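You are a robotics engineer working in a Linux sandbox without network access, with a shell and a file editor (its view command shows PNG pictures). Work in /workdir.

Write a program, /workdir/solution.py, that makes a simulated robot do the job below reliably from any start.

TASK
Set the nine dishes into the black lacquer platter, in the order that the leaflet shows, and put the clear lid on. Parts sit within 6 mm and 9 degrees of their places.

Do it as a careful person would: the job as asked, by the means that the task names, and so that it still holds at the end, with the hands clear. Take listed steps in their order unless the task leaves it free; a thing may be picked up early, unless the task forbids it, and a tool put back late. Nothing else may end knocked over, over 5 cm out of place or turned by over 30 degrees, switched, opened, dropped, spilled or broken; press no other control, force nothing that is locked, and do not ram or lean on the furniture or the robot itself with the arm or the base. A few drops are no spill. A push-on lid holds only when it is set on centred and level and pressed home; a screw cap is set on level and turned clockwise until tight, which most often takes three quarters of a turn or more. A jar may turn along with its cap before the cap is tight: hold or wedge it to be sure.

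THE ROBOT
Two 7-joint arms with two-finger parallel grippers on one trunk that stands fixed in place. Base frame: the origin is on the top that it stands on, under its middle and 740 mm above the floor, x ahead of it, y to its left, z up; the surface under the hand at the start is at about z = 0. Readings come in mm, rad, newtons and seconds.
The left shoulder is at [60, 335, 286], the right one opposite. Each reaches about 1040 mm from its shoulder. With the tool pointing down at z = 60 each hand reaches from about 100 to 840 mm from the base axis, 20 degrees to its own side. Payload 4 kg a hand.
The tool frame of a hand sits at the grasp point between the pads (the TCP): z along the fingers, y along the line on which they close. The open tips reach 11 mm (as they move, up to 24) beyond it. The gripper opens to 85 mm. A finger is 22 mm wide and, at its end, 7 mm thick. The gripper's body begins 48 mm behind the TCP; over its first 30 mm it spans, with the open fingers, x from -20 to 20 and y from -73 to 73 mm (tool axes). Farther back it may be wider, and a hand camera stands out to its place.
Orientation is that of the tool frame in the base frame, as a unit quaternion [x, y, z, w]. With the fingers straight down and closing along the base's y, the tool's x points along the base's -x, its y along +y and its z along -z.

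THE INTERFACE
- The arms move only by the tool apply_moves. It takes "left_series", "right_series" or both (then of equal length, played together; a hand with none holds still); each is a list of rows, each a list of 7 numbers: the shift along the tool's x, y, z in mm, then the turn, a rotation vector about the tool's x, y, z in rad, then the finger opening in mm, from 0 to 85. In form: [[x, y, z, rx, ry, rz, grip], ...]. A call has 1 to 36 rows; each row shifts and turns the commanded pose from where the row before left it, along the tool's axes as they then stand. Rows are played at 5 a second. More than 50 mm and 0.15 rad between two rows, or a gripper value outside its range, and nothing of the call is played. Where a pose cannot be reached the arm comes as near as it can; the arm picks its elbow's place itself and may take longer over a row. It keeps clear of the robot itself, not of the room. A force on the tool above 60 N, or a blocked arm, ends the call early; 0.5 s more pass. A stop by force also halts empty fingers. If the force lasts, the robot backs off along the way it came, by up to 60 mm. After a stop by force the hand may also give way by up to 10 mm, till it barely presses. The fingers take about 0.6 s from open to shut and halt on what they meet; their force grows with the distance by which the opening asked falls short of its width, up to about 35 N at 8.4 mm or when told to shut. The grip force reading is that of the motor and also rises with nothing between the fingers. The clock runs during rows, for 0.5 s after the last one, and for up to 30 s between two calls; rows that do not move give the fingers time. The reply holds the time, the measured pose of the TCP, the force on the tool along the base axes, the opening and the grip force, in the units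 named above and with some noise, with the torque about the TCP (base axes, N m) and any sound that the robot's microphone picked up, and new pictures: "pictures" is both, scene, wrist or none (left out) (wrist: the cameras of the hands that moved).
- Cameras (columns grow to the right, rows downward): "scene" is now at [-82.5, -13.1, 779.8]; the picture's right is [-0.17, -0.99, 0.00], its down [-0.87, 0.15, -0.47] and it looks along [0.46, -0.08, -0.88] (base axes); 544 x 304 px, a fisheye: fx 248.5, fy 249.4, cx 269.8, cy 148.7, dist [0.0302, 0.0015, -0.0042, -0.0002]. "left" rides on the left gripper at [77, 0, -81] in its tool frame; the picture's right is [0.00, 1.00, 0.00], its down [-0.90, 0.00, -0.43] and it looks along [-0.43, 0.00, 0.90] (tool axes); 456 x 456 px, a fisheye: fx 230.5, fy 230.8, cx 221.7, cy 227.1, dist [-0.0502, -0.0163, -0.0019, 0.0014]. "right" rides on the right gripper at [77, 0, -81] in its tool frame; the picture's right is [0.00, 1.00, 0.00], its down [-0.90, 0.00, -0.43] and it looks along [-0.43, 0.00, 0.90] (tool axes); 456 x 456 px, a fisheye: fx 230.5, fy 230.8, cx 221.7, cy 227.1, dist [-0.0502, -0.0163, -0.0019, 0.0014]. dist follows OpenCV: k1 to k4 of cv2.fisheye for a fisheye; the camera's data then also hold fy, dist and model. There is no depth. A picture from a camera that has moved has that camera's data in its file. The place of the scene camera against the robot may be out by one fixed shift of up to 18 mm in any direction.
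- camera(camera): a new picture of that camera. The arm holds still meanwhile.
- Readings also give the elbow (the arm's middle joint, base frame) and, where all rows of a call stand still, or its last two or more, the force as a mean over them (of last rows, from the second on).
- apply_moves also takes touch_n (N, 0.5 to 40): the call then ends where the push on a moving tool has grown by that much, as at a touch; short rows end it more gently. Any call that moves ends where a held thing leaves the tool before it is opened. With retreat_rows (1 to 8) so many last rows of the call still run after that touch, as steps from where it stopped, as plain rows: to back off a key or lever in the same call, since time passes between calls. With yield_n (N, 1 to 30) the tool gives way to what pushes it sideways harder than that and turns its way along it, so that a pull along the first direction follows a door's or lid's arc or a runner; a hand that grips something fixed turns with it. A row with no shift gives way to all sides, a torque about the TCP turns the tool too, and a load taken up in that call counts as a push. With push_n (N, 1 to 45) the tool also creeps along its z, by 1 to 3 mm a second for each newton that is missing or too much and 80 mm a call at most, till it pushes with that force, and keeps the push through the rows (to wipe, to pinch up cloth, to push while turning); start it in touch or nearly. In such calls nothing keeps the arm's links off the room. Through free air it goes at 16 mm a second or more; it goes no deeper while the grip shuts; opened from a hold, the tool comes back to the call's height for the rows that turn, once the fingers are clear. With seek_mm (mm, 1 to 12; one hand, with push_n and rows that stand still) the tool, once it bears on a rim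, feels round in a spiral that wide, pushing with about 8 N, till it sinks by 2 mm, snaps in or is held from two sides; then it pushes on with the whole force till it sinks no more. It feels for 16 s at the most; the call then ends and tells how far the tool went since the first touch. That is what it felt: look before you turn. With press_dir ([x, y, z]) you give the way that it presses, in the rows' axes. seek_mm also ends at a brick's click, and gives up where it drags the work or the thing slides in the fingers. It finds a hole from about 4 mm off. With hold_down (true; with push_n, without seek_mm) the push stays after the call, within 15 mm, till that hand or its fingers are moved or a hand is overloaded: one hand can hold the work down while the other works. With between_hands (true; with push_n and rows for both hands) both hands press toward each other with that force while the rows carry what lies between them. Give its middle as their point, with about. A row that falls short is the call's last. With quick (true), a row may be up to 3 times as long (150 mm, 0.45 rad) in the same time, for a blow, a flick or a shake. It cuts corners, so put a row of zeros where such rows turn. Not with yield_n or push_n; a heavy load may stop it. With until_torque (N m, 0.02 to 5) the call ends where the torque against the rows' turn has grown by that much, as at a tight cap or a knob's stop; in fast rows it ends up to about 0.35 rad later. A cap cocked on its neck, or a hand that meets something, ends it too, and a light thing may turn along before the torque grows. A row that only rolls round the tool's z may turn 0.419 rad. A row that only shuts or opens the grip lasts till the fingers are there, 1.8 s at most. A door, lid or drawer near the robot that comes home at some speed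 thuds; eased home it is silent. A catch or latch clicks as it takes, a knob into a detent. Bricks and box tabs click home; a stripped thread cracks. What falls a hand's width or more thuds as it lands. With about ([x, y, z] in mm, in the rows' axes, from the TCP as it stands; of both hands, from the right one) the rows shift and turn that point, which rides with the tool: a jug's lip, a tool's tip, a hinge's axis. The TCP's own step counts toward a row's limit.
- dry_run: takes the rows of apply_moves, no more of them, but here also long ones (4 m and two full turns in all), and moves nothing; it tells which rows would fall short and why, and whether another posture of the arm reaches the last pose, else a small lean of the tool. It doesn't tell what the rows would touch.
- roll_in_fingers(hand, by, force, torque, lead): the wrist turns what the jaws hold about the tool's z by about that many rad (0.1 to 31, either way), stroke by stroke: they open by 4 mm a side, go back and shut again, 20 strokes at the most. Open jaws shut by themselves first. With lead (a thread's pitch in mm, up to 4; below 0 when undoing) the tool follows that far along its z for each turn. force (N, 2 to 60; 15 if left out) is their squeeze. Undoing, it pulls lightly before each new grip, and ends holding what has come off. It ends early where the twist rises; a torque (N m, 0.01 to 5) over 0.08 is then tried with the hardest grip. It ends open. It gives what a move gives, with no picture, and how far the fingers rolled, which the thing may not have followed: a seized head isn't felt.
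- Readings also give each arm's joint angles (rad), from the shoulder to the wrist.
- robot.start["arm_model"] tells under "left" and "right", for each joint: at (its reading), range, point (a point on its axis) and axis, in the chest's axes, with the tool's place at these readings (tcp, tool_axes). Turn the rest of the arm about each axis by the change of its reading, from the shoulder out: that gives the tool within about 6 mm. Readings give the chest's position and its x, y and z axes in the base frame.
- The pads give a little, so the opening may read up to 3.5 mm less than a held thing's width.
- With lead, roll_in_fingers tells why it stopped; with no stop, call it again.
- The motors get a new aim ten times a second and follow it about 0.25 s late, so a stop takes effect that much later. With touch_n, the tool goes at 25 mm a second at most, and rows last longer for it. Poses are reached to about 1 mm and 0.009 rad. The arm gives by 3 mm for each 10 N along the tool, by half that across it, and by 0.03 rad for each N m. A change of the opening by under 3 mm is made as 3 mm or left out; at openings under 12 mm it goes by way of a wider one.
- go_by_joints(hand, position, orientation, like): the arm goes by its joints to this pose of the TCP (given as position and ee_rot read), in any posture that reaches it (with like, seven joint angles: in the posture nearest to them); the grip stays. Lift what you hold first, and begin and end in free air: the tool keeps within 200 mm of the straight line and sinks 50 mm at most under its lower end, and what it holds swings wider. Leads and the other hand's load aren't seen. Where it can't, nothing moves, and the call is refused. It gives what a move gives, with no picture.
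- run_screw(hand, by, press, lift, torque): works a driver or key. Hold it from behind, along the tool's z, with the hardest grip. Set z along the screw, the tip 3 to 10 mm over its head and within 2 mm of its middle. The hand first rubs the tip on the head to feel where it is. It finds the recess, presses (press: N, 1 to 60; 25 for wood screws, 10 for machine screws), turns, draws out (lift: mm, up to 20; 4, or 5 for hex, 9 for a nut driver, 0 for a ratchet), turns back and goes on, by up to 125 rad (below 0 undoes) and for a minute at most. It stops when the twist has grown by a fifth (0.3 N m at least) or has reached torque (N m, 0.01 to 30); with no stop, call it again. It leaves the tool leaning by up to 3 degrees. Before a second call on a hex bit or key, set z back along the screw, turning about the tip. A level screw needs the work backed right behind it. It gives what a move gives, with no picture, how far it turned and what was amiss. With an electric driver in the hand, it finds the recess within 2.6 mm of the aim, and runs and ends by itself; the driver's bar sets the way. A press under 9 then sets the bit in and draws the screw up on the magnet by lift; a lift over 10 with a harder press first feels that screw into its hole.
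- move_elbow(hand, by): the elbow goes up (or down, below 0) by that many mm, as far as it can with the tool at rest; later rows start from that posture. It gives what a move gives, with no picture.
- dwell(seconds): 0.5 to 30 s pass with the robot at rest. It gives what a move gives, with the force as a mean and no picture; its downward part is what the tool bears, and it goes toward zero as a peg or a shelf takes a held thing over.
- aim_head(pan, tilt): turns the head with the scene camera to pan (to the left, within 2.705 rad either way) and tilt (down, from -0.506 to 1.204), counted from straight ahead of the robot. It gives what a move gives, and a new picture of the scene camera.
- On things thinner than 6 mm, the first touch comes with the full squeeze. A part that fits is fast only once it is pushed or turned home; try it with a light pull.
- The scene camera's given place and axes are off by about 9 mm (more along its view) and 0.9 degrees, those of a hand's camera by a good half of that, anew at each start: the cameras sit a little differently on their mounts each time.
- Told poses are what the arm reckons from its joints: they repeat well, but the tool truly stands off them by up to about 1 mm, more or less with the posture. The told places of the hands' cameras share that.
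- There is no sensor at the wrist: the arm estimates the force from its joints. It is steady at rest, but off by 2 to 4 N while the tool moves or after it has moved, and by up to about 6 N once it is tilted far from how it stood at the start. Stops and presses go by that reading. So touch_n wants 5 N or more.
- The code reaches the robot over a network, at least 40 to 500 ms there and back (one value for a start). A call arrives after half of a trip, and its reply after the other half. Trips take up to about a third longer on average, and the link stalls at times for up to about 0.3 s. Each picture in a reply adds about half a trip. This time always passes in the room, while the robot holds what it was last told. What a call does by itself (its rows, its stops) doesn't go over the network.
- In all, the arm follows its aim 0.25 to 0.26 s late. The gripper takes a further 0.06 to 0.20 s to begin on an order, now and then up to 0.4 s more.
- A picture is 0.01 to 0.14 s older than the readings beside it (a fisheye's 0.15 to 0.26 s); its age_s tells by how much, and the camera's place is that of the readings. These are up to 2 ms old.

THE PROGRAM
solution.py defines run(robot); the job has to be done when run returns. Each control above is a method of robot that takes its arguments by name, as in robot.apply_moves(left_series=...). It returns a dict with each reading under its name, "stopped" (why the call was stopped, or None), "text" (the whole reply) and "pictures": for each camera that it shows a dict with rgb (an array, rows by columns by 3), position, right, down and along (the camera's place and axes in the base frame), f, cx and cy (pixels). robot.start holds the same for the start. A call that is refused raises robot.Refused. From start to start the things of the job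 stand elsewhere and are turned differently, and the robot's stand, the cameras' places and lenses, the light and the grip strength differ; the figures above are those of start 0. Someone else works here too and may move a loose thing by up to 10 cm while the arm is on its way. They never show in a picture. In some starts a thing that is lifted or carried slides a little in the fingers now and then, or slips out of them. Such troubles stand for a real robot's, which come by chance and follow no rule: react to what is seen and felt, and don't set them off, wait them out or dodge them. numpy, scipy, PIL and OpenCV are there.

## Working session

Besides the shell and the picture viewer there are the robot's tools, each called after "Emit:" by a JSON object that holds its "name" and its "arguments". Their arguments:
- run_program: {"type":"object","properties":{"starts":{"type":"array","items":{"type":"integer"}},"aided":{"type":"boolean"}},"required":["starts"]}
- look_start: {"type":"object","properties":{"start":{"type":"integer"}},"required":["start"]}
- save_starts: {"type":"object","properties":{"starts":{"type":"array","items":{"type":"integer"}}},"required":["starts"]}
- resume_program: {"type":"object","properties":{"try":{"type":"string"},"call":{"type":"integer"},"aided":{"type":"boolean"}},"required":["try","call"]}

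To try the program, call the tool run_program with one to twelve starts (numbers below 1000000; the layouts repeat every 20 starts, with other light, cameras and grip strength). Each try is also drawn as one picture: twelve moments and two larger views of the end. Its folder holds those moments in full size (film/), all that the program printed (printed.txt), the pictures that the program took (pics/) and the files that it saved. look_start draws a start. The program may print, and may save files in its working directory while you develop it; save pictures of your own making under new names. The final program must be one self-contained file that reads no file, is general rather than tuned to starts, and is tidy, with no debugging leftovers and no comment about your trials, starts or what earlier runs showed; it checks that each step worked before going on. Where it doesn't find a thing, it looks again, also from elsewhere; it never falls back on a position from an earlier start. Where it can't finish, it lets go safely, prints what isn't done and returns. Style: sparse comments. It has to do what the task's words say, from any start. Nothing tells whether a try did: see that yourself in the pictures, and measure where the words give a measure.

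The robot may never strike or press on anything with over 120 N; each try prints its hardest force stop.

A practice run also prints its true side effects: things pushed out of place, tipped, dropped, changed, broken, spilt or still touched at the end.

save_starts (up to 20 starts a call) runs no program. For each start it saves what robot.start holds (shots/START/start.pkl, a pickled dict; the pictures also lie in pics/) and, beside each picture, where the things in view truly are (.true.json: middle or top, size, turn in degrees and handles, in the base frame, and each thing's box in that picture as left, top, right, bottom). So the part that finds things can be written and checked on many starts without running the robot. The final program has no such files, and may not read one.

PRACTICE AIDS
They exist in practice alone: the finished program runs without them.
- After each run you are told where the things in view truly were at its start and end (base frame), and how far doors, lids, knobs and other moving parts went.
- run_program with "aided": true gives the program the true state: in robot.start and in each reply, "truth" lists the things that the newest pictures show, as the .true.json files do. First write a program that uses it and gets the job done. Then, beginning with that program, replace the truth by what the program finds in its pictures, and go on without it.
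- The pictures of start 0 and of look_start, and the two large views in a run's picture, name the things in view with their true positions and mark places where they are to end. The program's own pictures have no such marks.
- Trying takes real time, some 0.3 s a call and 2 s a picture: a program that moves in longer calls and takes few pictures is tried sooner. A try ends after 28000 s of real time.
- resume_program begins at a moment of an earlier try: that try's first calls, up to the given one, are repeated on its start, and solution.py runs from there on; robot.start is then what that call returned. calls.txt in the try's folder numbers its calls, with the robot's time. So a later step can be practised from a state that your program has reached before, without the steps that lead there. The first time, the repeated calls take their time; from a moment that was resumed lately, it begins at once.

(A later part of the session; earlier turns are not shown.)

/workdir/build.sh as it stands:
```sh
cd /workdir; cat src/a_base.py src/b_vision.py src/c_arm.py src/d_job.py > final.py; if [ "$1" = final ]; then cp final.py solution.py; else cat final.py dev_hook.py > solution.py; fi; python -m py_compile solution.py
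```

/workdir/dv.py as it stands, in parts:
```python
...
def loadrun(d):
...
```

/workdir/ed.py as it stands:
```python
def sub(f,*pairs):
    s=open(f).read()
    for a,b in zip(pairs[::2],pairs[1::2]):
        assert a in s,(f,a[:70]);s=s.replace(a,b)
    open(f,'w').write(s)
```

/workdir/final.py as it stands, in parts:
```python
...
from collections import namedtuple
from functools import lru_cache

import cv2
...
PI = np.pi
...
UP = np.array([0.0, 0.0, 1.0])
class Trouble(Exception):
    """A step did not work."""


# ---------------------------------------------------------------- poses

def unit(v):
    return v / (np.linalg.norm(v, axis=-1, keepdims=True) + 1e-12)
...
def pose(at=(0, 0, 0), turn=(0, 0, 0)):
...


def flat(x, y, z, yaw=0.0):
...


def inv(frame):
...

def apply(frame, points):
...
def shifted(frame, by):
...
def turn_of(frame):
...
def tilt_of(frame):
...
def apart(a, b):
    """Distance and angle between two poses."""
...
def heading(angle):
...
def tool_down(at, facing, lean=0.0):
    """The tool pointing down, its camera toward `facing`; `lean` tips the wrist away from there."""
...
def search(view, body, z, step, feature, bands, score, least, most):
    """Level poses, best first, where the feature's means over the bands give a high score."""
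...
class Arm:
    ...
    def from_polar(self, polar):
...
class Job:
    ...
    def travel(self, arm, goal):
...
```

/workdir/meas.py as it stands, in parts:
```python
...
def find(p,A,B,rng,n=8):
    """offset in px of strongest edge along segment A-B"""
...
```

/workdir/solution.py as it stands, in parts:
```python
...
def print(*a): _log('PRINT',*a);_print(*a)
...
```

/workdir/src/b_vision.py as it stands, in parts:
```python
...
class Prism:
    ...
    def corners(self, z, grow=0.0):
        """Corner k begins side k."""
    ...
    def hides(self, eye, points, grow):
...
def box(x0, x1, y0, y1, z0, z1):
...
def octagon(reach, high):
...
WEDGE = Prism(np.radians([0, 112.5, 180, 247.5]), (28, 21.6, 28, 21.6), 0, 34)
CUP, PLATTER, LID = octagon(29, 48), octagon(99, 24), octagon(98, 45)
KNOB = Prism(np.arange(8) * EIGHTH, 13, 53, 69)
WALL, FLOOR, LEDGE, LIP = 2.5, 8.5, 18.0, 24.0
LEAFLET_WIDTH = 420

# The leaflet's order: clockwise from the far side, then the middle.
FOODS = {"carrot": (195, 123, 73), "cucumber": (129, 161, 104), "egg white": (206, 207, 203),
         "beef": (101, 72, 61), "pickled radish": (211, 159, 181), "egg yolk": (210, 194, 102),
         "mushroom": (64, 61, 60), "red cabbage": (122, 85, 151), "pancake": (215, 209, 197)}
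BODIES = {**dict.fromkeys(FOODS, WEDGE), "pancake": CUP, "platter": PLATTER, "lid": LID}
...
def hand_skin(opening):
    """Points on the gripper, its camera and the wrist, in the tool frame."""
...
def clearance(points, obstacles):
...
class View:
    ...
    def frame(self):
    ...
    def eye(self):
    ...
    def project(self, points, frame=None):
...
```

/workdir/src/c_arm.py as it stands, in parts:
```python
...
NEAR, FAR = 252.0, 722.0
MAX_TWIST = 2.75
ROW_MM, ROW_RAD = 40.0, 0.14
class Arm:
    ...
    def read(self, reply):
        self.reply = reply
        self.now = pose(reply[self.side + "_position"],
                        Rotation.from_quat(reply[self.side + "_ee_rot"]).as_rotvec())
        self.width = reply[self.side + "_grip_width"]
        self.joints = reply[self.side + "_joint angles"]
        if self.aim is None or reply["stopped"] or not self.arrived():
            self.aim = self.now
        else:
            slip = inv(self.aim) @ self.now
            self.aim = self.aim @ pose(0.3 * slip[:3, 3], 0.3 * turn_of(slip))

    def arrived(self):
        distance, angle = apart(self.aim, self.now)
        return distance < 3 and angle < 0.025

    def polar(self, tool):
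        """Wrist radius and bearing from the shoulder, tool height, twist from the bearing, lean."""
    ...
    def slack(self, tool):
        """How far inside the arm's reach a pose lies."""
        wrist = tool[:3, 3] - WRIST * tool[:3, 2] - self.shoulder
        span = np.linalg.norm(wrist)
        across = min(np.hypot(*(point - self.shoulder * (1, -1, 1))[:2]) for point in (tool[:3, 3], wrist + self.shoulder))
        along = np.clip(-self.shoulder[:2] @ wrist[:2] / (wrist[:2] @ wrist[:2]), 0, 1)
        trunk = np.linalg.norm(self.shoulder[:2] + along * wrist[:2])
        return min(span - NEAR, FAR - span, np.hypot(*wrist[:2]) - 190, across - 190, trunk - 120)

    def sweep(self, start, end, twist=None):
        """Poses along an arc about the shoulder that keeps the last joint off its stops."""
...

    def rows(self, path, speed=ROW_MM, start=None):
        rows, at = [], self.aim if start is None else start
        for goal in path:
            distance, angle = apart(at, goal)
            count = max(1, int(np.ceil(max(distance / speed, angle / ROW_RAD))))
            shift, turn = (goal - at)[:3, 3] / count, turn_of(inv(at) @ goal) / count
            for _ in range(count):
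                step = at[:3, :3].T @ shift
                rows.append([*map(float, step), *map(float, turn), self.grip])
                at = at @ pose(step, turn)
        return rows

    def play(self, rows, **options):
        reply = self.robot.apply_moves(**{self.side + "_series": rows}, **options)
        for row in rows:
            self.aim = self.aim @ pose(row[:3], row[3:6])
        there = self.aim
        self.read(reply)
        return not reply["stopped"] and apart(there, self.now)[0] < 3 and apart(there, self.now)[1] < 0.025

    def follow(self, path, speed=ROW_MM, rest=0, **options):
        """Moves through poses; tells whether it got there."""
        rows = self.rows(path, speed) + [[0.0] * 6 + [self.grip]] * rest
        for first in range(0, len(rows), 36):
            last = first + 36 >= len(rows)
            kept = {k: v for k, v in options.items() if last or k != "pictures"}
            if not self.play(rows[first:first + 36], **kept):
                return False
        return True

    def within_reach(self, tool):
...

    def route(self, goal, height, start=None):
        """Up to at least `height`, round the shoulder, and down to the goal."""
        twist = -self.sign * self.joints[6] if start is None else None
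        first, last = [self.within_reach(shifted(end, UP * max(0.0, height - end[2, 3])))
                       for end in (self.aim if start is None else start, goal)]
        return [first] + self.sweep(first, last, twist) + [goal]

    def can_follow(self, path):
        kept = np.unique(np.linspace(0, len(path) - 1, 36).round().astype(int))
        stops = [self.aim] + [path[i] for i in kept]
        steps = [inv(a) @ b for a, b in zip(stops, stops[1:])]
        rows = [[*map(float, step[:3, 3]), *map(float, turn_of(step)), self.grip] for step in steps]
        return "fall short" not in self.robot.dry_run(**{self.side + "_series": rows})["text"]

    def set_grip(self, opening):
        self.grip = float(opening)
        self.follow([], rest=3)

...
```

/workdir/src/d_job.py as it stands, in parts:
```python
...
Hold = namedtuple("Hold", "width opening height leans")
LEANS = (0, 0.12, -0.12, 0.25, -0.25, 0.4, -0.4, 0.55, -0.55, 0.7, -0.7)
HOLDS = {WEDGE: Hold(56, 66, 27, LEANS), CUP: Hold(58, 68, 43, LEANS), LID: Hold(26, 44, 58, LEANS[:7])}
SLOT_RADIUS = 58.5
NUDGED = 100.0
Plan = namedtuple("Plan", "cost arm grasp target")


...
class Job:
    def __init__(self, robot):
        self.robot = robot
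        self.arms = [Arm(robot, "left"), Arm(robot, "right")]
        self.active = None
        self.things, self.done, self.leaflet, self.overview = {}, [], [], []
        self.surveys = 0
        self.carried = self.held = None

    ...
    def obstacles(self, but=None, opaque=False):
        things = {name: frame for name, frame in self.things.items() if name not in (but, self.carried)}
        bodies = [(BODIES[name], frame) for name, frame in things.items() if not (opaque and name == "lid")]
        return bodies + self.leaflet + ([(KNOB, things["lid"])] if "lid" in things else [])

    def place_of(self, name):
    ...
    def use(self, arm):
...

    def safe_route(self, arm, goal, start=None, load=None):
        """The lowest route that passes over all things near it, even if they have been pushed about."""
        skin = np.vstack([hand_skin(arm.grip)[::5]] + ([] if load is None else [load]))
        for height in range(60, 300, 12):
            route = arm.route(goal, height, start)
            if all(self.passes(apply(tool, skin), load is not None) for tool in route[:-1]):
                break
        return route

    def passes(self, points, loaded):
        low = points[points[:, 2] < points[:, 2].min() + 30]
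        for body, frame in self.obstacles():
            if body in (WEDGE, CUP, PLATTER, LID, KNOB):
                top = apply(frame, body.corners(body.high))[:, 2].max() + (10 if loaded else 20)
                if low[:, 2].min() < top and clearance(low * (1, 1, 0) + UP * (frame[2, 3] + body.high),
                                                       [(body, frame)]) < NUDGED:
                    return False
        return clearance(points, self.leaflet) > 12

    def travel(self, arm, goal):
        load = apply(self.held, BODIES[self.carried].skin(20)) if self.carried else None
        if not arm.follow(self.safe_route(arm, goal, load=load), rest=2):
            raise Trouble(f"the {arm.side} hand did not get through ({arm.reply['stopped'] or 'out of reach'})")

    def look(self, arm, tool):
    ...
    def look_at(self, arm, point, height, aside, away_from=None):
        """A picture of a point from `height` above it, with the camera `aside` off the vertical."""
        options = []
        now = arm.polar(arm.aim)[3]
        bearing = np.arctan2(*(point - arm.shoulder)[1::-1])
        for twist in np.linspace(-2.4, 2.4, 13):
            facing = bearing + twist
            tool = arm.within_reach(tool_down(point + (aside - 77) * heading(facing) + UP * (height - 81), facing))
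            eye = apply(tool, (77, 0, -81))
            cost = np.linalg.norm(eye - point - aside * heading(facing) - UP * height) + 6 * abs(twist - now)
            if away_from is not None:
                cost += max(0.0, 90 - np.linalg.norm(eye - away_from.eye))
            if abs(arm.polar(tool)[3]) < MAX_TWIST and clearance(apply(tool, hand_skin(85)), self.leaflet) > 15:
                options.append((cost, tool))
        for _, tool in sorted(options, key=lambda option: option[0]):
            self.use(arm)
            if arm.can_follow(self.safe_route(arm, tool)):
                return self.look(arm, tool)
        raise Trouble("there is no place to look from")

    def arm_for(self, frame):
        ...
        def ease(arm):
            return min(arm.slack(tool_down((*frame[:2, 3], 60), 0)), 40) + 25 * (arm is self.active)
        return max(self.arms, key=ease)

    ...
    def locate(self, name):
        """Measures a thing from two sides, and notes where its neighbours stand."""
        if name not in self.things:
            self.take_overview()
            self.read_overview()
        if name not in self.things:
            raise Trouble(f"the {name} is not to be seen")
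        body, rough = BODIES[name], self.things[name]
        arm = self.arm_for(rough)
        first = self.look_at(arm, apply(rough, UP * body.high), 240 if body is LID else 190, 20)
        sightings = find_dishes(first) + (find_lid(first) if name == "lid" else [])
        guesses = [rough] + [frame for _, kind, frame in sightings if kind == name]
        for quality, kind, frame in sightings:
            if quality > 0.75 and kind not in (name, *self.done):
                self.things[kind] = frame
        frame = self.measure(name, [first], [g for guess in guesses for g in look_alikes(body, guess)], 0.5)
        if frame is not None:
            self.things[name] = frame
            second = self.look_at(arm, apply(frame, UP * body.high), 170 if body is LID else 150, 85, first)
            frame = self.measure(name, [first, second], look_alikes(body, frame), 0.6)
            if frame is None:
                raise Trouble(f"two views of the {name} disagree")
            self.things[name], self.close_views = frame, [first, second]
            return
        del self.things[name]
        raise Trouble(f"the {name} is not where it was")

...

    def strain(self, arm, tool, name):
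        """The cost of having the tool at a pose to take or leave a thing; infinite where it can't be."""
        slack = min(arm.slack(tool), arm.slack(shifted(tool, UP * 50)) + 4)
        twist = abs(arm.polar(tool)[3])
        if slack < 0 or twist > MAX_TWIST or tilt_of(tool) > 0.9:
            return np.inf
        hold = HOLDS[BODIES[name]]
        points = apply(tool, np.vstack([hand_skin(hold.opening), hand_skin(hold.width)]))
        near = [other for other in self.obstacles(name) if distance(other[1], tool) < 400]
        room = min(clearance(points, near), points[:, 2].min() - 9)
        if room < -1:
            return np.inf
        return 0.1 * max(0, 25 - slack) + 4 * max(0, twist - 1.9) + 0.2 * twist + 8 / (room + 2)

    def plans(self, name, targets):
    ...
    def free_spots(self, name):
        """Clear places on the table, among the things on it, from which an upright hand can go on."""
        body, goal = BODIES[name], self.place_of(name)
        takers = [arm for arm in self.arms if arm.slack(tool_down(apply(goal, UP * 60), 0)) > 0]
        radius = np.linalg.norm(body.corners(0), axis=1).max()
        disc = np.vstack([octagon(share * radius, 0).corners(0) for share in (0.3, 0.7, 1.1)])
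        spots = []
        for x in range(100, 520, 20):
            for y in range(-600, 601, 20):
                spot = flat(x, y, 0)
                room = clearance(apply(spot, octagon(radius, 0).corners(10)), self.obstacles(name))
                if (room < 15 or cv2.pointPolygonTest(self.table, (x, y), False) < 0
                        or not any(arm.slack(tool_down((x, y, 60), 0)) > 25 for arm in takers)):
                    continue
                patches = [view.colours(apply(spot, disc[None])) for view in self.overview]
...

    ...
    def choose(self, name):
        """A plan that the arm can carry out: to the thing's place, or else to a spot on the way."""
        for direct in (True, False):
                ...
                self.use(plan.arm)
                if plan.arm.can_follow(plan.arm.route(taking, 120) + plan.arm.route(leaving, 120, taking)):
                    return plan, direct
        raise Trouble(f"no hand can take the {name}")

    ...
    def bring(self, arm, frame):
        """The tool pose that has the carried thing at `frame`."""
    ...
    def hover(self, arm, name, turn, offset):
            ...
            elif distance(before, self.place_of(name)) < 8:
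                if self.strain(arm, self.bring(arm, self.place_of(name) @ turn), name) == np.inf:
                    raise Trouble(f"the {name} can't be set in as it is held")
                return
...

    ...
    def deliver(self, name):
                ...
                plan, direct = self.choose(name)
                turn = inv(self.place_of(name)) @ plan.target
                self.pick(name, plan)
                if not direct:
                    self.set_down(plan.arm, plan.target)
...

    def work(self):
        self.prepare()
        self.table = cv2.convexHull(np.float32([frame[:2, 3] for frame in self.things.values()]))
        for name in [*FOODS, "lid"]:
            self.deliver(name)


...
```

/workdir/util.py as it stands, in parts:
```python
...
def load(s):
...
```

View /workdir/v/a.png

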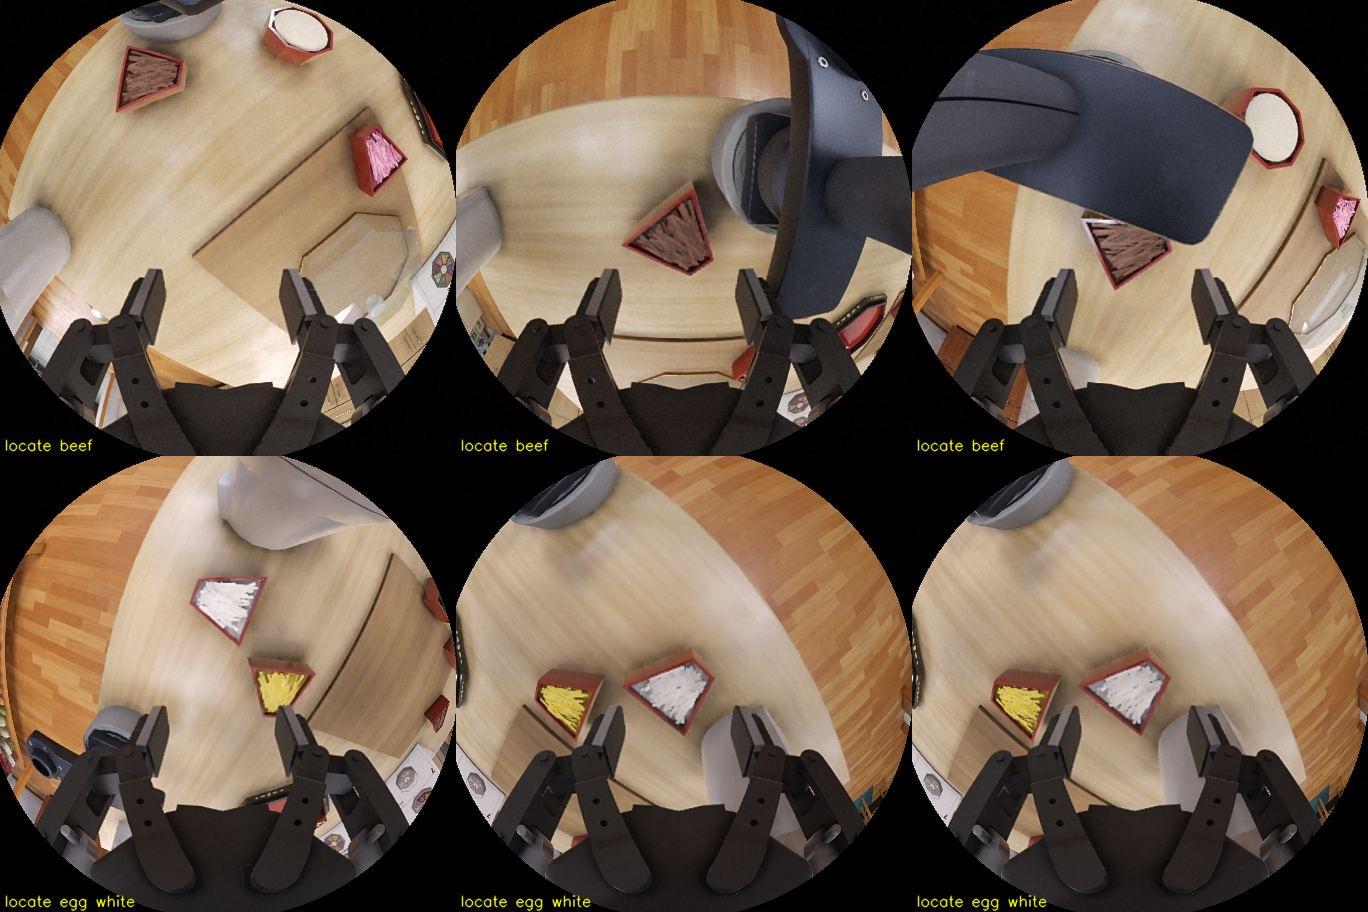

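View /workdir/runs/007_start0/film.png

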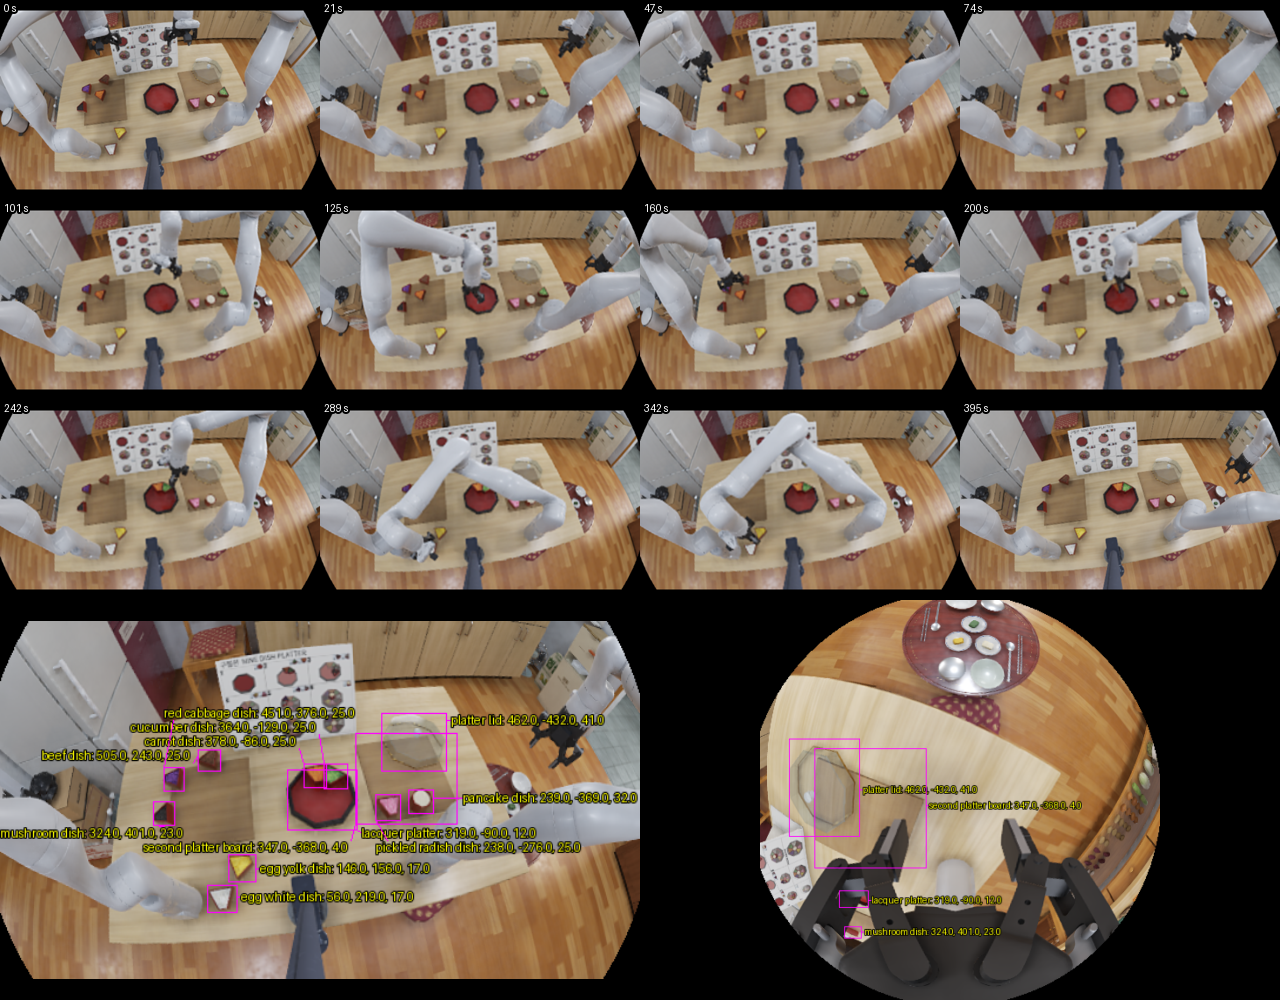

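```bash
cd /workdir && cat > probe1.py <<'E'

import re
def first_fail(arm, path):
    stops=[arm.aim]+path
    steps=[inv(a)@b for a,b in zip(stops,stops[1:])]
    rows=[[*map(float,s[:3,3]),*map(float,turn_of(s)),arm.grip] for s in steps]
    t=arm.robot.dry_run(**{arm.side+'_series':rows})['text']
    m=re.search(r'\(row (\d+): ([^;]*)',t)
    return (int(m.group(1)),m.group(2),t) if m else (0,'',t)
def run(robot):
    job=Job(robot);L,R=job.arms
    print({s:[(j['range'],np.round(j['point']).tolist()) for j in robot.start['arm_model'][s]['joints']] if 'joints' in robot.start['arm_model'][s] else robot.start['arm_model'][s] for s in('left',)})
    job.park(R);job.park(L)
    L.grip=66.0
    job.travel(L,tool_down((330,0,250),0))
    print(L.joints)
    k=0
    for z in (45,100,160,220,300):
        out=[]
        for y in range(-180,91,30):
            xs=np.arange(300,-41,-10)
            n,why,t=first_fail(L,[tool_down((x,y,z),0) for x in xs])
            if k<2: print(t);k+=1
            out.append(f"{y}:{xs[n-1] if n else None}{why.split()[-1][:3] if why else ''}")
        print('z',z,*out)
    for park in ([330,-1.15,300,0,0,0],[520,-1.6,300,0,0,0],[520,-2.3,300,0,0,0]):
        job.travel(R,R.from_polar(park));print(R.joints)
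        for z in (45,130,250):
            out=[]
            for b in (0.3,0.6,0.9,1.2):
                rs=np.arange(330,60,-10)
                n,why,t=first_fail(L,[tool_down(R.shoulder*(1,1,0)+r*heading(b)+UP*z,b) for r in rs])
                out.append(f"{b}:{rs[n-1] if n else None}{why.split()[-1][:3] if why else ''}")
            print('park',park[:2],'z',z,*out)
    job.travel(L,tool_down((250,0,200),0))
    r=robot.apply_moves(left_series=L.rows([tool_down((0,0,200),0)],20))
    print(r['text'],r['stopped'])
    r=robot.apply_moves(left_series=[[10,0,0,0,0,0,66]])
    print(r['left_position'],r['stopped'])
E
sh build.sh; cat final.py probe1.py > solution.py
```

```text
(no output)
```

Emit:
{"name": "run_program", "arguments": {"starts": [0], "aided": true}}

```text
start 0: the program ran to its end; ended at 55 s after 98 calls; force stops 0; side effects: none; picture: runs/008_start0/film.png
truly, at the start (base frame, mm): lacquer platter middle [317.0, -90.0, 12.0], turned 2.0 degrees; carrot dish middle [394.0, 279.0, 25.0], turned 161.0 degrees; cucumber dish middle [278.0, -472.0, 25.0], turned -174.0 degrees; egg white dish middle [56.0, 219.0, 17.0], turned -86.0 degrees; beef dish middle [505.0, 243.0, 25.0], turned 60.0 degrees; pickled radish dish middle [238.0, -276.0, 25.0], turned -89.0 degrees; egg yolk dish middle [146.0, 156.0, 17.0], turned 18.0 degrees; mushroom dish middle [324.0, 401.0, 23.0], turned -174.0 degrees; red cabbage dish middle [451.0, 376.0, 25.0], turned 176.0 degrees; pancake dish middle [239.0, -369.0, 32.0], turned -89.0 degrees; platter lid middle [462.0, -432.0, 41.0], turned -172.0 degrees; first platter board middle [360.0, 255.0, 4.0], turned -90.0 degrees; platter leaflet middle [635.0, -40.0, 133.0],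 turned -90.0 degrees; second platter board middle [347.0, -368.0, 4.0], turned -89.0 degrees
truly, at the end (base frame, mm): lacquer platter middle [317.0, -90.0, 12.0], turned 2.0 degrees; carrot dish middle [394.0, 279.0, 25.0], turned 161.0 degrees; cucumber dish middle [278.0, -472.0, 25.0], turned -174.0 degrees; egg white dish middle [56.0, 219.0, 17.0], turned -86.0 degrees; beef dish middle [505.0, 243.0, 25.0], turned 60.0 degrees; pickled radish dish middle [238.0, -276.0, 25.0], turned -89.0 degrees; egg yolk dish middle [146.0, 156.0, 17.0], turned 18.0 degrees; mushroom dish middle [324.0, 401.0, 23.0], turned -174.0 degrees; red cabbage dish middle [451.0, 376.0, 25.0], turned 176.0 degrees; pancake dish middle [239.0, -369.0, 32.0], turned -89.0 degrees; platter lid middle [462.0, -432.0, 41.0], turned -172.0 degrees
s': [False, False, False, False, False, False, False], 'tcp': [438.9, 136.7, 37.6], 'tool_axes': [[-1.0, 0.0003, 0.0], [0.0003, 1.0, -0.0003], [0.0, -0.0003, -1.0]]}}
[0.56, 0.372, -0.443, 1.627, 0.166, 1.182, -1.045]
every row is in reach
every row is in reach
z 45 -180:None -150:None -120:None -90:30bod -60:50bod -30:60bod 0:60bod 30:60bod 60:50bod 90:30bod
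z 100 -180:None -150:None -120:None -90:None -60:30bod -30:40bod 0:40bod 30:40bod 60:30bod 90:None
z 160 -180:None -150:None -120:None -90:None -60:0bod -30:20bod 0:30bod 30:20bod 60:0bod 90:None
z 220 -180:None -150:None -120:None -90:None -60:-10bod -30:10bod 0:10bod 30:10bod 60:-10bod 90:None
z 300 -180:None -150:None -120:None -90:None -60:-30bod -30:-10bod 0:-10bod 30:-10bod 60:-30bod 90:None
[-0.965, 0.07, 0.208, 1.81, -0.017, 1.26, 0.035]
park [330, -1.15] z 45 0.3:100arm 0.6:100arm 0.9:100arm 1.2:100arm
park [330, -1.15] z 130 0.3:110arm 0.6:110arm 0.9:110arm 1.2:110arm
park [330, -1.15] z 250 0.3:100arm 0.6:100arm 0.9:100arm 1.2:100arm
[-1.401, 0.532, 0.361, 1.187, -0.182, 1.454, 0.143]
park [520, -1.6] z 45 0.3:100arm 0.6:100arm 0.9:100arm 1.2:100bod
park [520, -1.6] z 130 0.3:110arm 0.6:110arm 0.9:110arm 1.2:100arm
park [520, -1.6] z 250 0.3:100arm 0.6:100arm 0.9:100arm 1.2:90arm
[-1.979, 0.552, 0.588, 1.197, -0.297, 1.473, 0.227]
park [520, -2.3] z 45 0.3:100arm 0.6:100arm 0.9:100bod 1.2:100bod
park [520, -2.3] z 130 0.3:110arm 0.6:100arm 0.9:100arm 1.2:100arm
park [520, -2.3] z 250 0.3:100arm 0.6:90arm 0.9:90arm 1.2:80arm
clock: 53.8
left_position: [27.2, 0.6, 200.1]
left_ee_rot: [1.0, -0.001, 0.001, 0.0]
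left_contact_force: [0.3, -0.4, -0.6]
left_wrist_torque: [0.19, 0.17, -0.16]
left_grip_width: 66.2
left_grip_force: 0.3
left_joint angles: [1.173, 0.243, -0.595, 2.011, 0.171, 0.935, -1.854]
left_elbow: [103.8, 243.0, 695.0]
left hand out of reach, approached as far as the arm can: row 12 (row 12: the arm would meet the robot's body; short by 7.0 mm and 0.0 rad)
right_position: [-286.2, -719.3, 300.5]
right_ee_rot: [-0.41, 0.912, 0.0, -0.001]
right_contact_force: [0.7, -0.7, 1.4]
right_wrist_torque: [0.17, 0.11, 0.04]
right_grip_width: 85.1
right_grip_force: 0.2
right_joint angles: [-1.979, 0.552, 0.588, 1.199, -0.297, 1.473, 0.227]
right_elbow: [-34.8, -533.1, 642.0]
left joints allow a turn about the tool's z of: [0.0, -0.175]
chest position: [-0.2, -0.1, 285.7]
chest axes: [[1.0, 0.0, 0.0], [0.0, 1.0, 0.0], [0.0, 0.0, 1.0]]
head pan, tilt: [-0.166, 1.084] None
[37.4, 0.7, 199.9] None
```

```bash
cd /workdir && cat >> dv.py <<'E'
def ray(v,px):
    d=(np.array(px,float)-v.middle)/v.focus;r=np.linalg.norm(d);a=np.linspace(0,1.5,3000)
    th=np.interp(r,a*np.polyval([*v.dist[::-1],1],a**2),a)
    return v.eye,v.frame[:3,:3]@np.r_[np.sin(th)*d/r,np.cos(th)]
def tri(*pairs):
    A=np.zeros((3,3));b=np.zeros(3)
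    for v,px in pairs:
        o,d=ray(v,px);M=np.eye(3)-np.outer(d,d);A+=M;b+=M@o
    return np.linalg.solve(A,b)
def onz(v,px,z):
    o,d=ray(v,px);return o+d*(z-o[2])/d[2]
E
python - <<'E'
from dv import *
V=loadrun('007_start17')
a,b=V[54],V[56]
print(a.eye,b.eye)
p=tri((a,(324,315)),(b,(293,243)));print(p,a.project(p),b.project(p))
for px in((340,130),(293,243),(200,52),(60,170)): print(onz(b,px,p[2]))
for px in((324,315),(335,150),(325,20)): print(onz(a,px,p[2]))
for px in((256,160),(310,100),(310,232)): print(onz(a,px,10))
import pickle
st=pickle.load(open('shots/0/start.pkl','rb'))
print(st['arm_model']['left'])
E
cat runs/008_start0/printed.txt | head -3 | cut -c1-300
```

```text
[-20.57 -76.38 185.53] [ 32.08   6.1  184.43]
[ 70.75 -20.59 108.93] [321.93 319.93] [288.67 236.65]
[ 70.38  24.81 108.93]
[ 73.84 -22.37 108.93]
[ 15.22  29.47 108.93]
[-25.56 -27.3  108.93]
[ 66.7  -20.63 108.93]
[-15.99 -35.32 108.93]
[-74.61 -36.49 108.93]
[  4.37 -49.89  10.  ]
[-49.27  -7.43  10.  ]
[65.51  3.96 10.  ]
{'at': [-0.04695, 0.36861, -0.75014, 1.4556, 0.25115, 1.41529, 2.43369], 'range': [[-3.05433, 3.05433], [-2.19911, 2.19911], [-3.05433, 3.05433], [0.03491, 2.53073], [-3.05433, 3.05433], [-2.04204, 2.04204], [-3.05433, 3.05433]], 'point': [[60.0, 330.0, -128.3], [59.7, 335.4, 0.0], [135.2, 345.3, 196.3], [207.1, 344.0, 394.1], [359.6, 205.2, 363.4], [439.0, 137.0, 347.1], [438.9, 136.8, 179.6]], 'axis': [[0.0, 0.0, -1.0], [-0.0469, 0.9989, 0.0], [0.3599, 0.0169, 0.9328], [0.6009, 0.7606, -0.2456], [0.7503, -0.6427, -0.1546], [0.6505, 0.7595, -0.0002], [0.0, -0.0003, -1.0]], 'slides': [False, False, False, False, False, False, False], 'tcp': [438.9, 136.7, 37.6], 'tool_axes': [[-1.0, 0.0003, 0.0], [0.0003, 1.0, -0.0003], [0.0, -0.0003, -1.0]]}
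{'left': {'at': [-0.04695, 0.36861, -0.75014, 1.4556, 0.25115, 1.41529, 2.43369], 'range': [[-3.05433, 3.05433], [-2.19911, 2.19911], [-3.05433, 3.05433], [0.03491, 2.53073], [-3.05433, 3.05433], [-2.04204, 2.04204], [-3.05433, 3.05433]], 'point': [[60.0, 330.0, -128.3], [59.7, 335.4, 0.0], [135.2, 
[0.56, 0.372, -0.443, 1.627, 0.166, 1.182, -1.045]
every row is in reach
```

```bash
cd /workdir && python - <<'E'
from ed import sub
sub('src/b_vision.py',
'''LEAFLET_WIDTH = 420
''','''LEAFLET_WIDTH = 420

# The robot's own parts on the table: the camera mast with its foot and bracket, and the arms' bases.
ROBOT = [(octagon(30, 800), pose((-10, 0, 0), (0, -0.1, 0))), (octagon(45, 30), flat(0, 0, 0)),
         (box(-80, 70, -27, 27, 90, 112), flat(0, 0, 0)), *((octagon(52, 400), flat(60, y, 0)) for y in (330, -330))]
''')
sub('src/c_arm.py',
'''        if self.aim is None or reply["stopped"] or not self.arrived():
            self.aim = self.now
        else:
            slip = inv(self.aim) @ self.now
            self.aim = self.aim @ pose(0.3 * slip[:3, 3], 0.3 * turn_of(slip))

    def arrived(self):
        distance, angle = apart(self.aim, self.now)
        return distance < 3 and angle < 0.025
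''','''        self.through = not reply["stopped"] and "out of reach" not in reply["text"]
        slip = inv(self.now if self.aim is None else self.aim) @ self.now
        if self.aim is not None and self.through and np.linalg.norm(slip[:3, 3]) < 6:
            self.aim = self.aim @ pose(0.3 * slip[:3, 3], 0.3 * turn_of(slip))
        else:
            self.aim = self.now
''',
'''        across = min(np.hypot(*(point - self.shoulder * (1, -1, 1))[:2]) for point in (tool[:3, 3], wrist + self.shoulder))
        along = np.clip(-self.shoulder[:2] @ wrist[:2] / (wrist[:2] @ wrist[:2]), 0, 1)
        trunk = np.linalg.norm(self.shoulder[:2] + along * wrist[:2])
        return min(span - NEAR, FAR - span, np.hypot(*wrist[:2]) - 190, across - 190, trunk - 120)
''','''        return min(span - NEAR, FAR - span, np.hypot(*wrist[:2]) - 190)
''',
'''        there = self.aim
        self.read(reply)
        return not reply["stopped"] and apart(there, self.now)[0] < 3 and apart(there, self.now)[1] < 0.025
''','''        self.read(reply)
        return self.through
''',
'''        for first in range(0, len(rows), 36):
            last = first + 36 >= len(rows)
            kept = {k: v for k, v in options.items() if last or k != "pictures"}
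            if not self.play(rows[first:first + 36], **kept):
                return False
        return True
''','''        return all(self.play(rows[first:first + 36], **options) for first in range(0, len(rows), 36))
''',
'''    def route(self, goal, height, start=None):
        """Up to at least `height`, round the shoulder, and down to the goal."""
        twist = -self.sign * self.joints[6] if start is None else None
        first, last = [self.within_reach(shifted(end, UP * max(0.0, height - end[2, 3])))
                       for end in (self.aim if start is None else start, goal)]
        return [first] + self.sweep(first, last, twist) + [goal]
''','''    def route(self, goal, height, ahead, start=None):
        """Up to at least `height`, round the shoulder and down to the goal; `ahead` keeps it farther off the robot."""
        twist = -self.sign * self.joints[6] if start is None else None
        ends = [self.within_reach(shifted(end, UP * max(0.0, height - end[2, 3])))
                for end in (self.aim if start is None else start, goal)]
        if not ahead:
            return [ends[0], *self.sweep(*ends, twist), goal]
        wide = [self.within_reach(shifted(end, (ahead * (end[0, 3] < 250), 0, 0))) for end in ends]
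        return [ends[0], wide[0], *self.sweep(*wide, twist), ends[1], goal]
''',
'''        return "fall short" not in self.robot.dry_run(**{self.side + "_series": rows})["text"]
''','''        try:
            return "fall short" not in self.robot.dry_run(**{self.side + "_series": rows})["text"]
        except self.robot.Refused:
            return False
''',
'''    def rows(self, path, speed=ROW_MM, start=None):
        rows, at = [], self.aim if start is None else start
''','''    def rows(self, path, speed):
        rows, at = [], self.aim
''')
sub('src/d_job.py',
'LEANS = (0, 0.12, -0.12, 0.25, -0.25, 0.4, -0.4, 0.55, -0.55, 0.7, -0.7)','LEANS = (0, 0.12, -0.12, 0.25, -0.25, 0.4, -0.4, 0.55, -0.55, 0.7, 0.8, 0.9)',
'NUDGED = 100.0\n','NUDGED = 100.0\nDETOURS = (0, 130)\n',
'''        self.things, self.done, self.leaflet, self.overview = {}, [], [], []
''','''        self.things, self.done, self.leaflet = {}, [], []
        self.overview, self.close_views, self.failed = [], [], []
        self.on_table = [arm.shoulder[:2] for arm in self.arms]
''',
'''        return bodies + self.leaflet + ([(KNOB, things["lid"])] if "lid" in things else [])
''','''        return bodies + ([(KNOB, things["lid"])] if "lid" in things else []) + self.leaflet + ROBOT
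''',
'''    def safe_route(self, arm, goal, start=None, load=None):
        """The lowest route that passes over all things near it, even if they have been pushed about."""
        skin = np.vstack([hand_skin(arm.grip)[::5]] + ([] if load is None else [load]))
        for height in range(60, 300, 12):
            route = arm.route(goal, height, start)
            if all(self.passes(apply(tool, skin), load is not None) for tool in route[:-1]):
                break
        return route

    def passes(self, points, loaded):
        low = points[points[:, 2] < points[:, 2].min() + 30]
        for body, frame in self.obstacles():
            if body in (WEDGE, CUP, PLATTER, LID, KNOB):
                top = apply(frame, body.corners(body.high))[:, 2].max() + (10 if loaded else 20)
                if low[:, 2].min() < top and clearance(low * (1, 1, 0) + UP * (frame[2, 3] + body.high),
                                                       [(body, frame)]) < NUDGED:
                    return False
        return clearance(points, self.leaflet) > 12

    def travel(self, arm, goal):
        load = apply(self.held, BODIES[self.carried].skin(20)) if self.carried else None
        if not arm.follow(self.safe_route(arm, goal, load=load), rest=2):
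            raise Trouble(f"the {arm.side} hand did not get through ({arm.reply['stopped'] or 'out of reach'})")
''','''    def passes(self, points):
        """Whether the points are above all things near them, even if these have been pushed about."""
        lowest = points[:, 2].min()
        low = points[points[:, 2] < lowest + 30] * (1, 1, 0)
        for body, frame in self.obstacles():
            if body in (*BODIES.values(), KNOB):
                top = apply(frame, body.corners(body.high))[:, 2].max()
                if lowest < top + (10 if self.carried else 20) and clearance(low + UP * top, [(body, frame)]) < NUDGED:
                    return False
        return clearance(points, self.leaflet) > 12 and clearance(points, ROBOT) > 3

    def routes(self, arm, goal):
        """Routes to a pose: the lowest clear ones first, high ones as a last resort."""
        skin = hand_skin(arm.grip)[::5]
        if self.carried:
            skin = np.vstack([skin, apply(self.held, BODIES[self.carried].skin(20))])
        for ahead in DETOURS:
            for height in range(60, 280, 12):
                route = arm.route(goal, height, ahead)
                if all(self.passes(apply(tool, skin)) for tool in route[:-1]):
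                    yield route
                    break
        for ahead in DETOURS:
            yield arm.route(goal, 280, ahead)

    def travel(self, arm, goal):
        route = next(filter(arm.can_follow, self.routes(arm, goal)), None)
        if route is None:
            raise OutOfReach(f"the {arm.side} hand has no way there")
        if not arm.follow(route, rest=2):
            raise Trouble(f"the {arm.side} hand did not get through ({arm.reply['stopped'] or 'out of reach'})")
''',
'''            if abs(arm.polar(tool)[3]) < MAX_TWIST and clearance(apply(tool, hand_skin(85)), self.leaflet) > 15:
                options.append((cost, tool))
        for _, tool in sorted(options, key=lambda option: option[0]):
            self.use(arm)
            if arm.can_follow(self.safe_route(arm, tool)):
                return self.look(arm, tool)
        raise Trouble("there is no place to look from")
''','''            if any(body.hides(apply(inv(frame), eye), apply(inv(frame), point), 15) for body, frame in ROBOT):
                cost += 200
            room = clearance(apply(tool, hand_skin(85)), self.leaflet + ROBOT)
            if abs(arm.polar(tool)[3]) < MAX_TWIST and room > 15:
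                options.append((cost + max(0.0, 50 - room), tool))
        for _, tool in sorted(options, key=lambda option: option[0]):
            with suppress(OutOfReach):
                return self.look(arm, tool)
        raise Trouble("there is no place to look from")
''',
'''            return min(arm.slack(tool_down((*frame[:2, 3], 60), 0)), 40) + 25 * (arm is self.active)
''','''            if np.linalg.norm(frame[:2, 3] - arm.shoulder[:2]) < NEAR:
                return 50
            return min(arm.slack(tool_down((*frame[:2, 3], 60), 0)), 40) + 25 * (arm is self.active)
''' if False else '''            across = np.linalg.norm(frame[:2, 3] - arm.shoulder[:2] * (1, -1))
            slack = arm.slack(tool_down((*frame[:2, 3], 60), 0))
            return min(slack, 3 * (across - 220), 40) + 25 * (arm is self.active)
''',
'''            self.things[name], self.close_views = frame, [first, second]
''','''            self.things[name], self.close_views = frame, [first, second]
            self.on_table.append(frame[:2, 3])
''',
'''    def strain(self, arm, tool, name):
        """The cost of having the tool at a pose to take or leave a thing; infinite where it can't be."""
        slack = min(arm.slack(tool), arm.slack(shifted(tool, UP * 50)) + 4)
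        twist = abs(arm.polar(tool)[3])
        if slack < 0 or twist > MAX_TWIST or tilt_of(tool) > 0.9:
            return np.inf
        hold = HOLDS[BODIES[name]]
        points = apply(tool, np.vstack([hand_skin(hold.opening), hand_skin(hold.width)]))
        near = [other for other in self.obstacles(name) if distance(other[1], tool) < 400]
        room = min(clearance(points, near), points[:, 2].min() - 9)
        if room < -1:
            return np.inf
        return 0.1 * max(0, 25 - slack) + 4 * max(0, twist - 1.9) + 0.2 * twist + 8 / (room + 2)
''','''    def room(self, tool, name):
        """The space left round the hand where it takes or leaves a thing."""
        hold = HOLDS[BODIES[name]]
        points = apply(tool, np.vstack([hand_skin(hold.opening), hand_skin(hold.width)]))
        near = [other for other in self.obstacles(name) if distance(other[1], tool) < 400]
        return min(clearance(points, near), points[:, 2].min() - 9)

    def strain(self, arm, tool, name):
        """The cost of having the tool at a pose to take or leave a thing; infinite where it can't be."""
        slack = min(arm.slack(tool), arm.slack(shifted(tool, UP * 50)) + 4)
        twist = abs(arm.polar(tool)[3])
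        if slack < 0 or twist > MAX_TWIST or tilt_of(tool) > 1.0:
            return np.inf
        room = self.room(tool, name)
        if room < -1:
            return np.inf
        cramped = max(0, 40 - clearance(apply(tool, hand_skin(85)[::5]), ROBOT))
        failures = sum(other is arm and np.less(apart(tool, tried), (20, 0.2)).all() for other, tried in self.failed)
        return (0.15 * (max(0, 25 - slack) + cramped) + 4 * max(0, twist - 1.9) + 0.2 * twist + 8 / (room + 2)
                + 5 * failures)
''',
'''cv2.pointPolygonTest(self.table, (x, y), False) < 0''','''cv2.pointPolygonTest(table, (x, y), False) < 0''',
'''        spots = []
        for x in range(100, 520, 20):''','''        table = cv2.convexHull(np.float32(self.on_table))
        spots = []
        for x in range(140, 520, 20):''',
'''                if plan.arm.can_follow(plan.arm.route(taking, 120) + plan.arm.route(leaving, 120, taking)):
                    return plan, direct
''','''                if any(plan.arm.can_follow(plan.arm.route(taking, 120, ahead) + plan.arm.route(leaving, 120, ahead, taking))
                       for ahead in DETOURS):
                    return plan, direct
''',
'''                if self.strain(arm, self.bring(arm, self.place_of(name) @ turn), name) == np.inf:
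''','''                tool = self.bring(arm, self.place_of(name) @ turn)
                if self.room(tool, name) < -2 or not arm.can_follow([tool]):
''',
'''                turn = inv(self.place_of(name)) @ plan.target
''','''                turn = inv(self.place_of(name)) @ plan.target
                self.failed.append((plan.arm, self.things[name] @ plan.grasp))
''',
'''        self.table = cv2.convexHull(np.float32([frame[:2, 3] for frame in self.things.values()]))
''','''        self.on_table += list(apply(self.things["platter"], PLATTER.corners(0))[:, :2])
        self.on_table += [frame[:2, 3] + (-40, y) for _, frame in self.leaflet for y in (-200, 200)]
''')
sub('src/a_base.py','from functools import lru_cache\n','from contextlib import suppress\nfrom functools import lru_cache\n',
'''    """A step did not work."""
''','''    """A step did not work."""


class OutOfReach(Trouble):
    """A move was not begun, since the arm could not have finished it."""
''')
E
cat > probe2.py <<'E'

import time
def tfr(t):
    n=t['name'];b=CUP if 'pancake' in n else WEDGE if 'dish' in n else LID if 'lid' in n else PLATTER
    c=t['centre'];h=69 if b is LID else b.high
    return flat(c[0],c[1],c[2]-h/2,np.radians(t['yaw']+90*(b is WEDGE)))
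class Cnt:
    def __init__(s,r): s.r=r;s.start=r.start;s.Refused=r.Refused;s.n=0;s.why=[]
    def __getattr__(s,k):
        def f(**kw):
            r=getattr(s.r,k)(**kw)
            if k=='dry_run':
                s.n+=1
                if 'fall short' in r['text']: s.why.append(list(kw)[0][0]+r['text'][r['text'].find('(row')+4:].split(';')[0].replace('the arm would ','')[:30])
            return r
        return f
def run(robot):
    R=Cnt(robot);job=Job(R)
    for a in job.arms: job.park(a)
    job.things['platter']=flat(320,0,0)
    job.on_table+=[(500,-500),(500,500)]
    rng=np.random.default_rng(int(abs(robot.start['left_position'][0])*10))
    for k in range(45):
        while True:
            p=np.array([rng.uniform(0,260),rng.uniform(-520,520)])
            r=min(np.hypot(*(p-(60,330))),np.hypot(*(p-(60,-330))))
            if r>95 and np.hypot(*p)>95 and (r<170 or np.hypot(*p)<150) and np.hypot(*(p-(320,0)))>150: break
        yaw=rng.uniform(-PI,PI)
        job.things['carrot']=flat(*p,0,yaw);R.n=0;R.why=[];t=time.process_time()
        try:
            plan,direct=job.choose('carrot')
            s=f"{plan.arm.side} {direct} cost {plan.cost:.1f} lean {tilt_of(plan.grasp):.2f} {plan.arm.polar(job.things['carrot']@plan.grasp).round(1)[[0,1,3]]}"
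        except Trouble as e: s='FAIL'
        print(p.round(),'r',round(r),'yaw',round(np.degrees(yaw)),s,'dry',R.n,round(time.process_time()-t,1),R.why[:3])
E
sh build.sh; cat final.py probe2.py > solution.py
```

```text
(no output)
```

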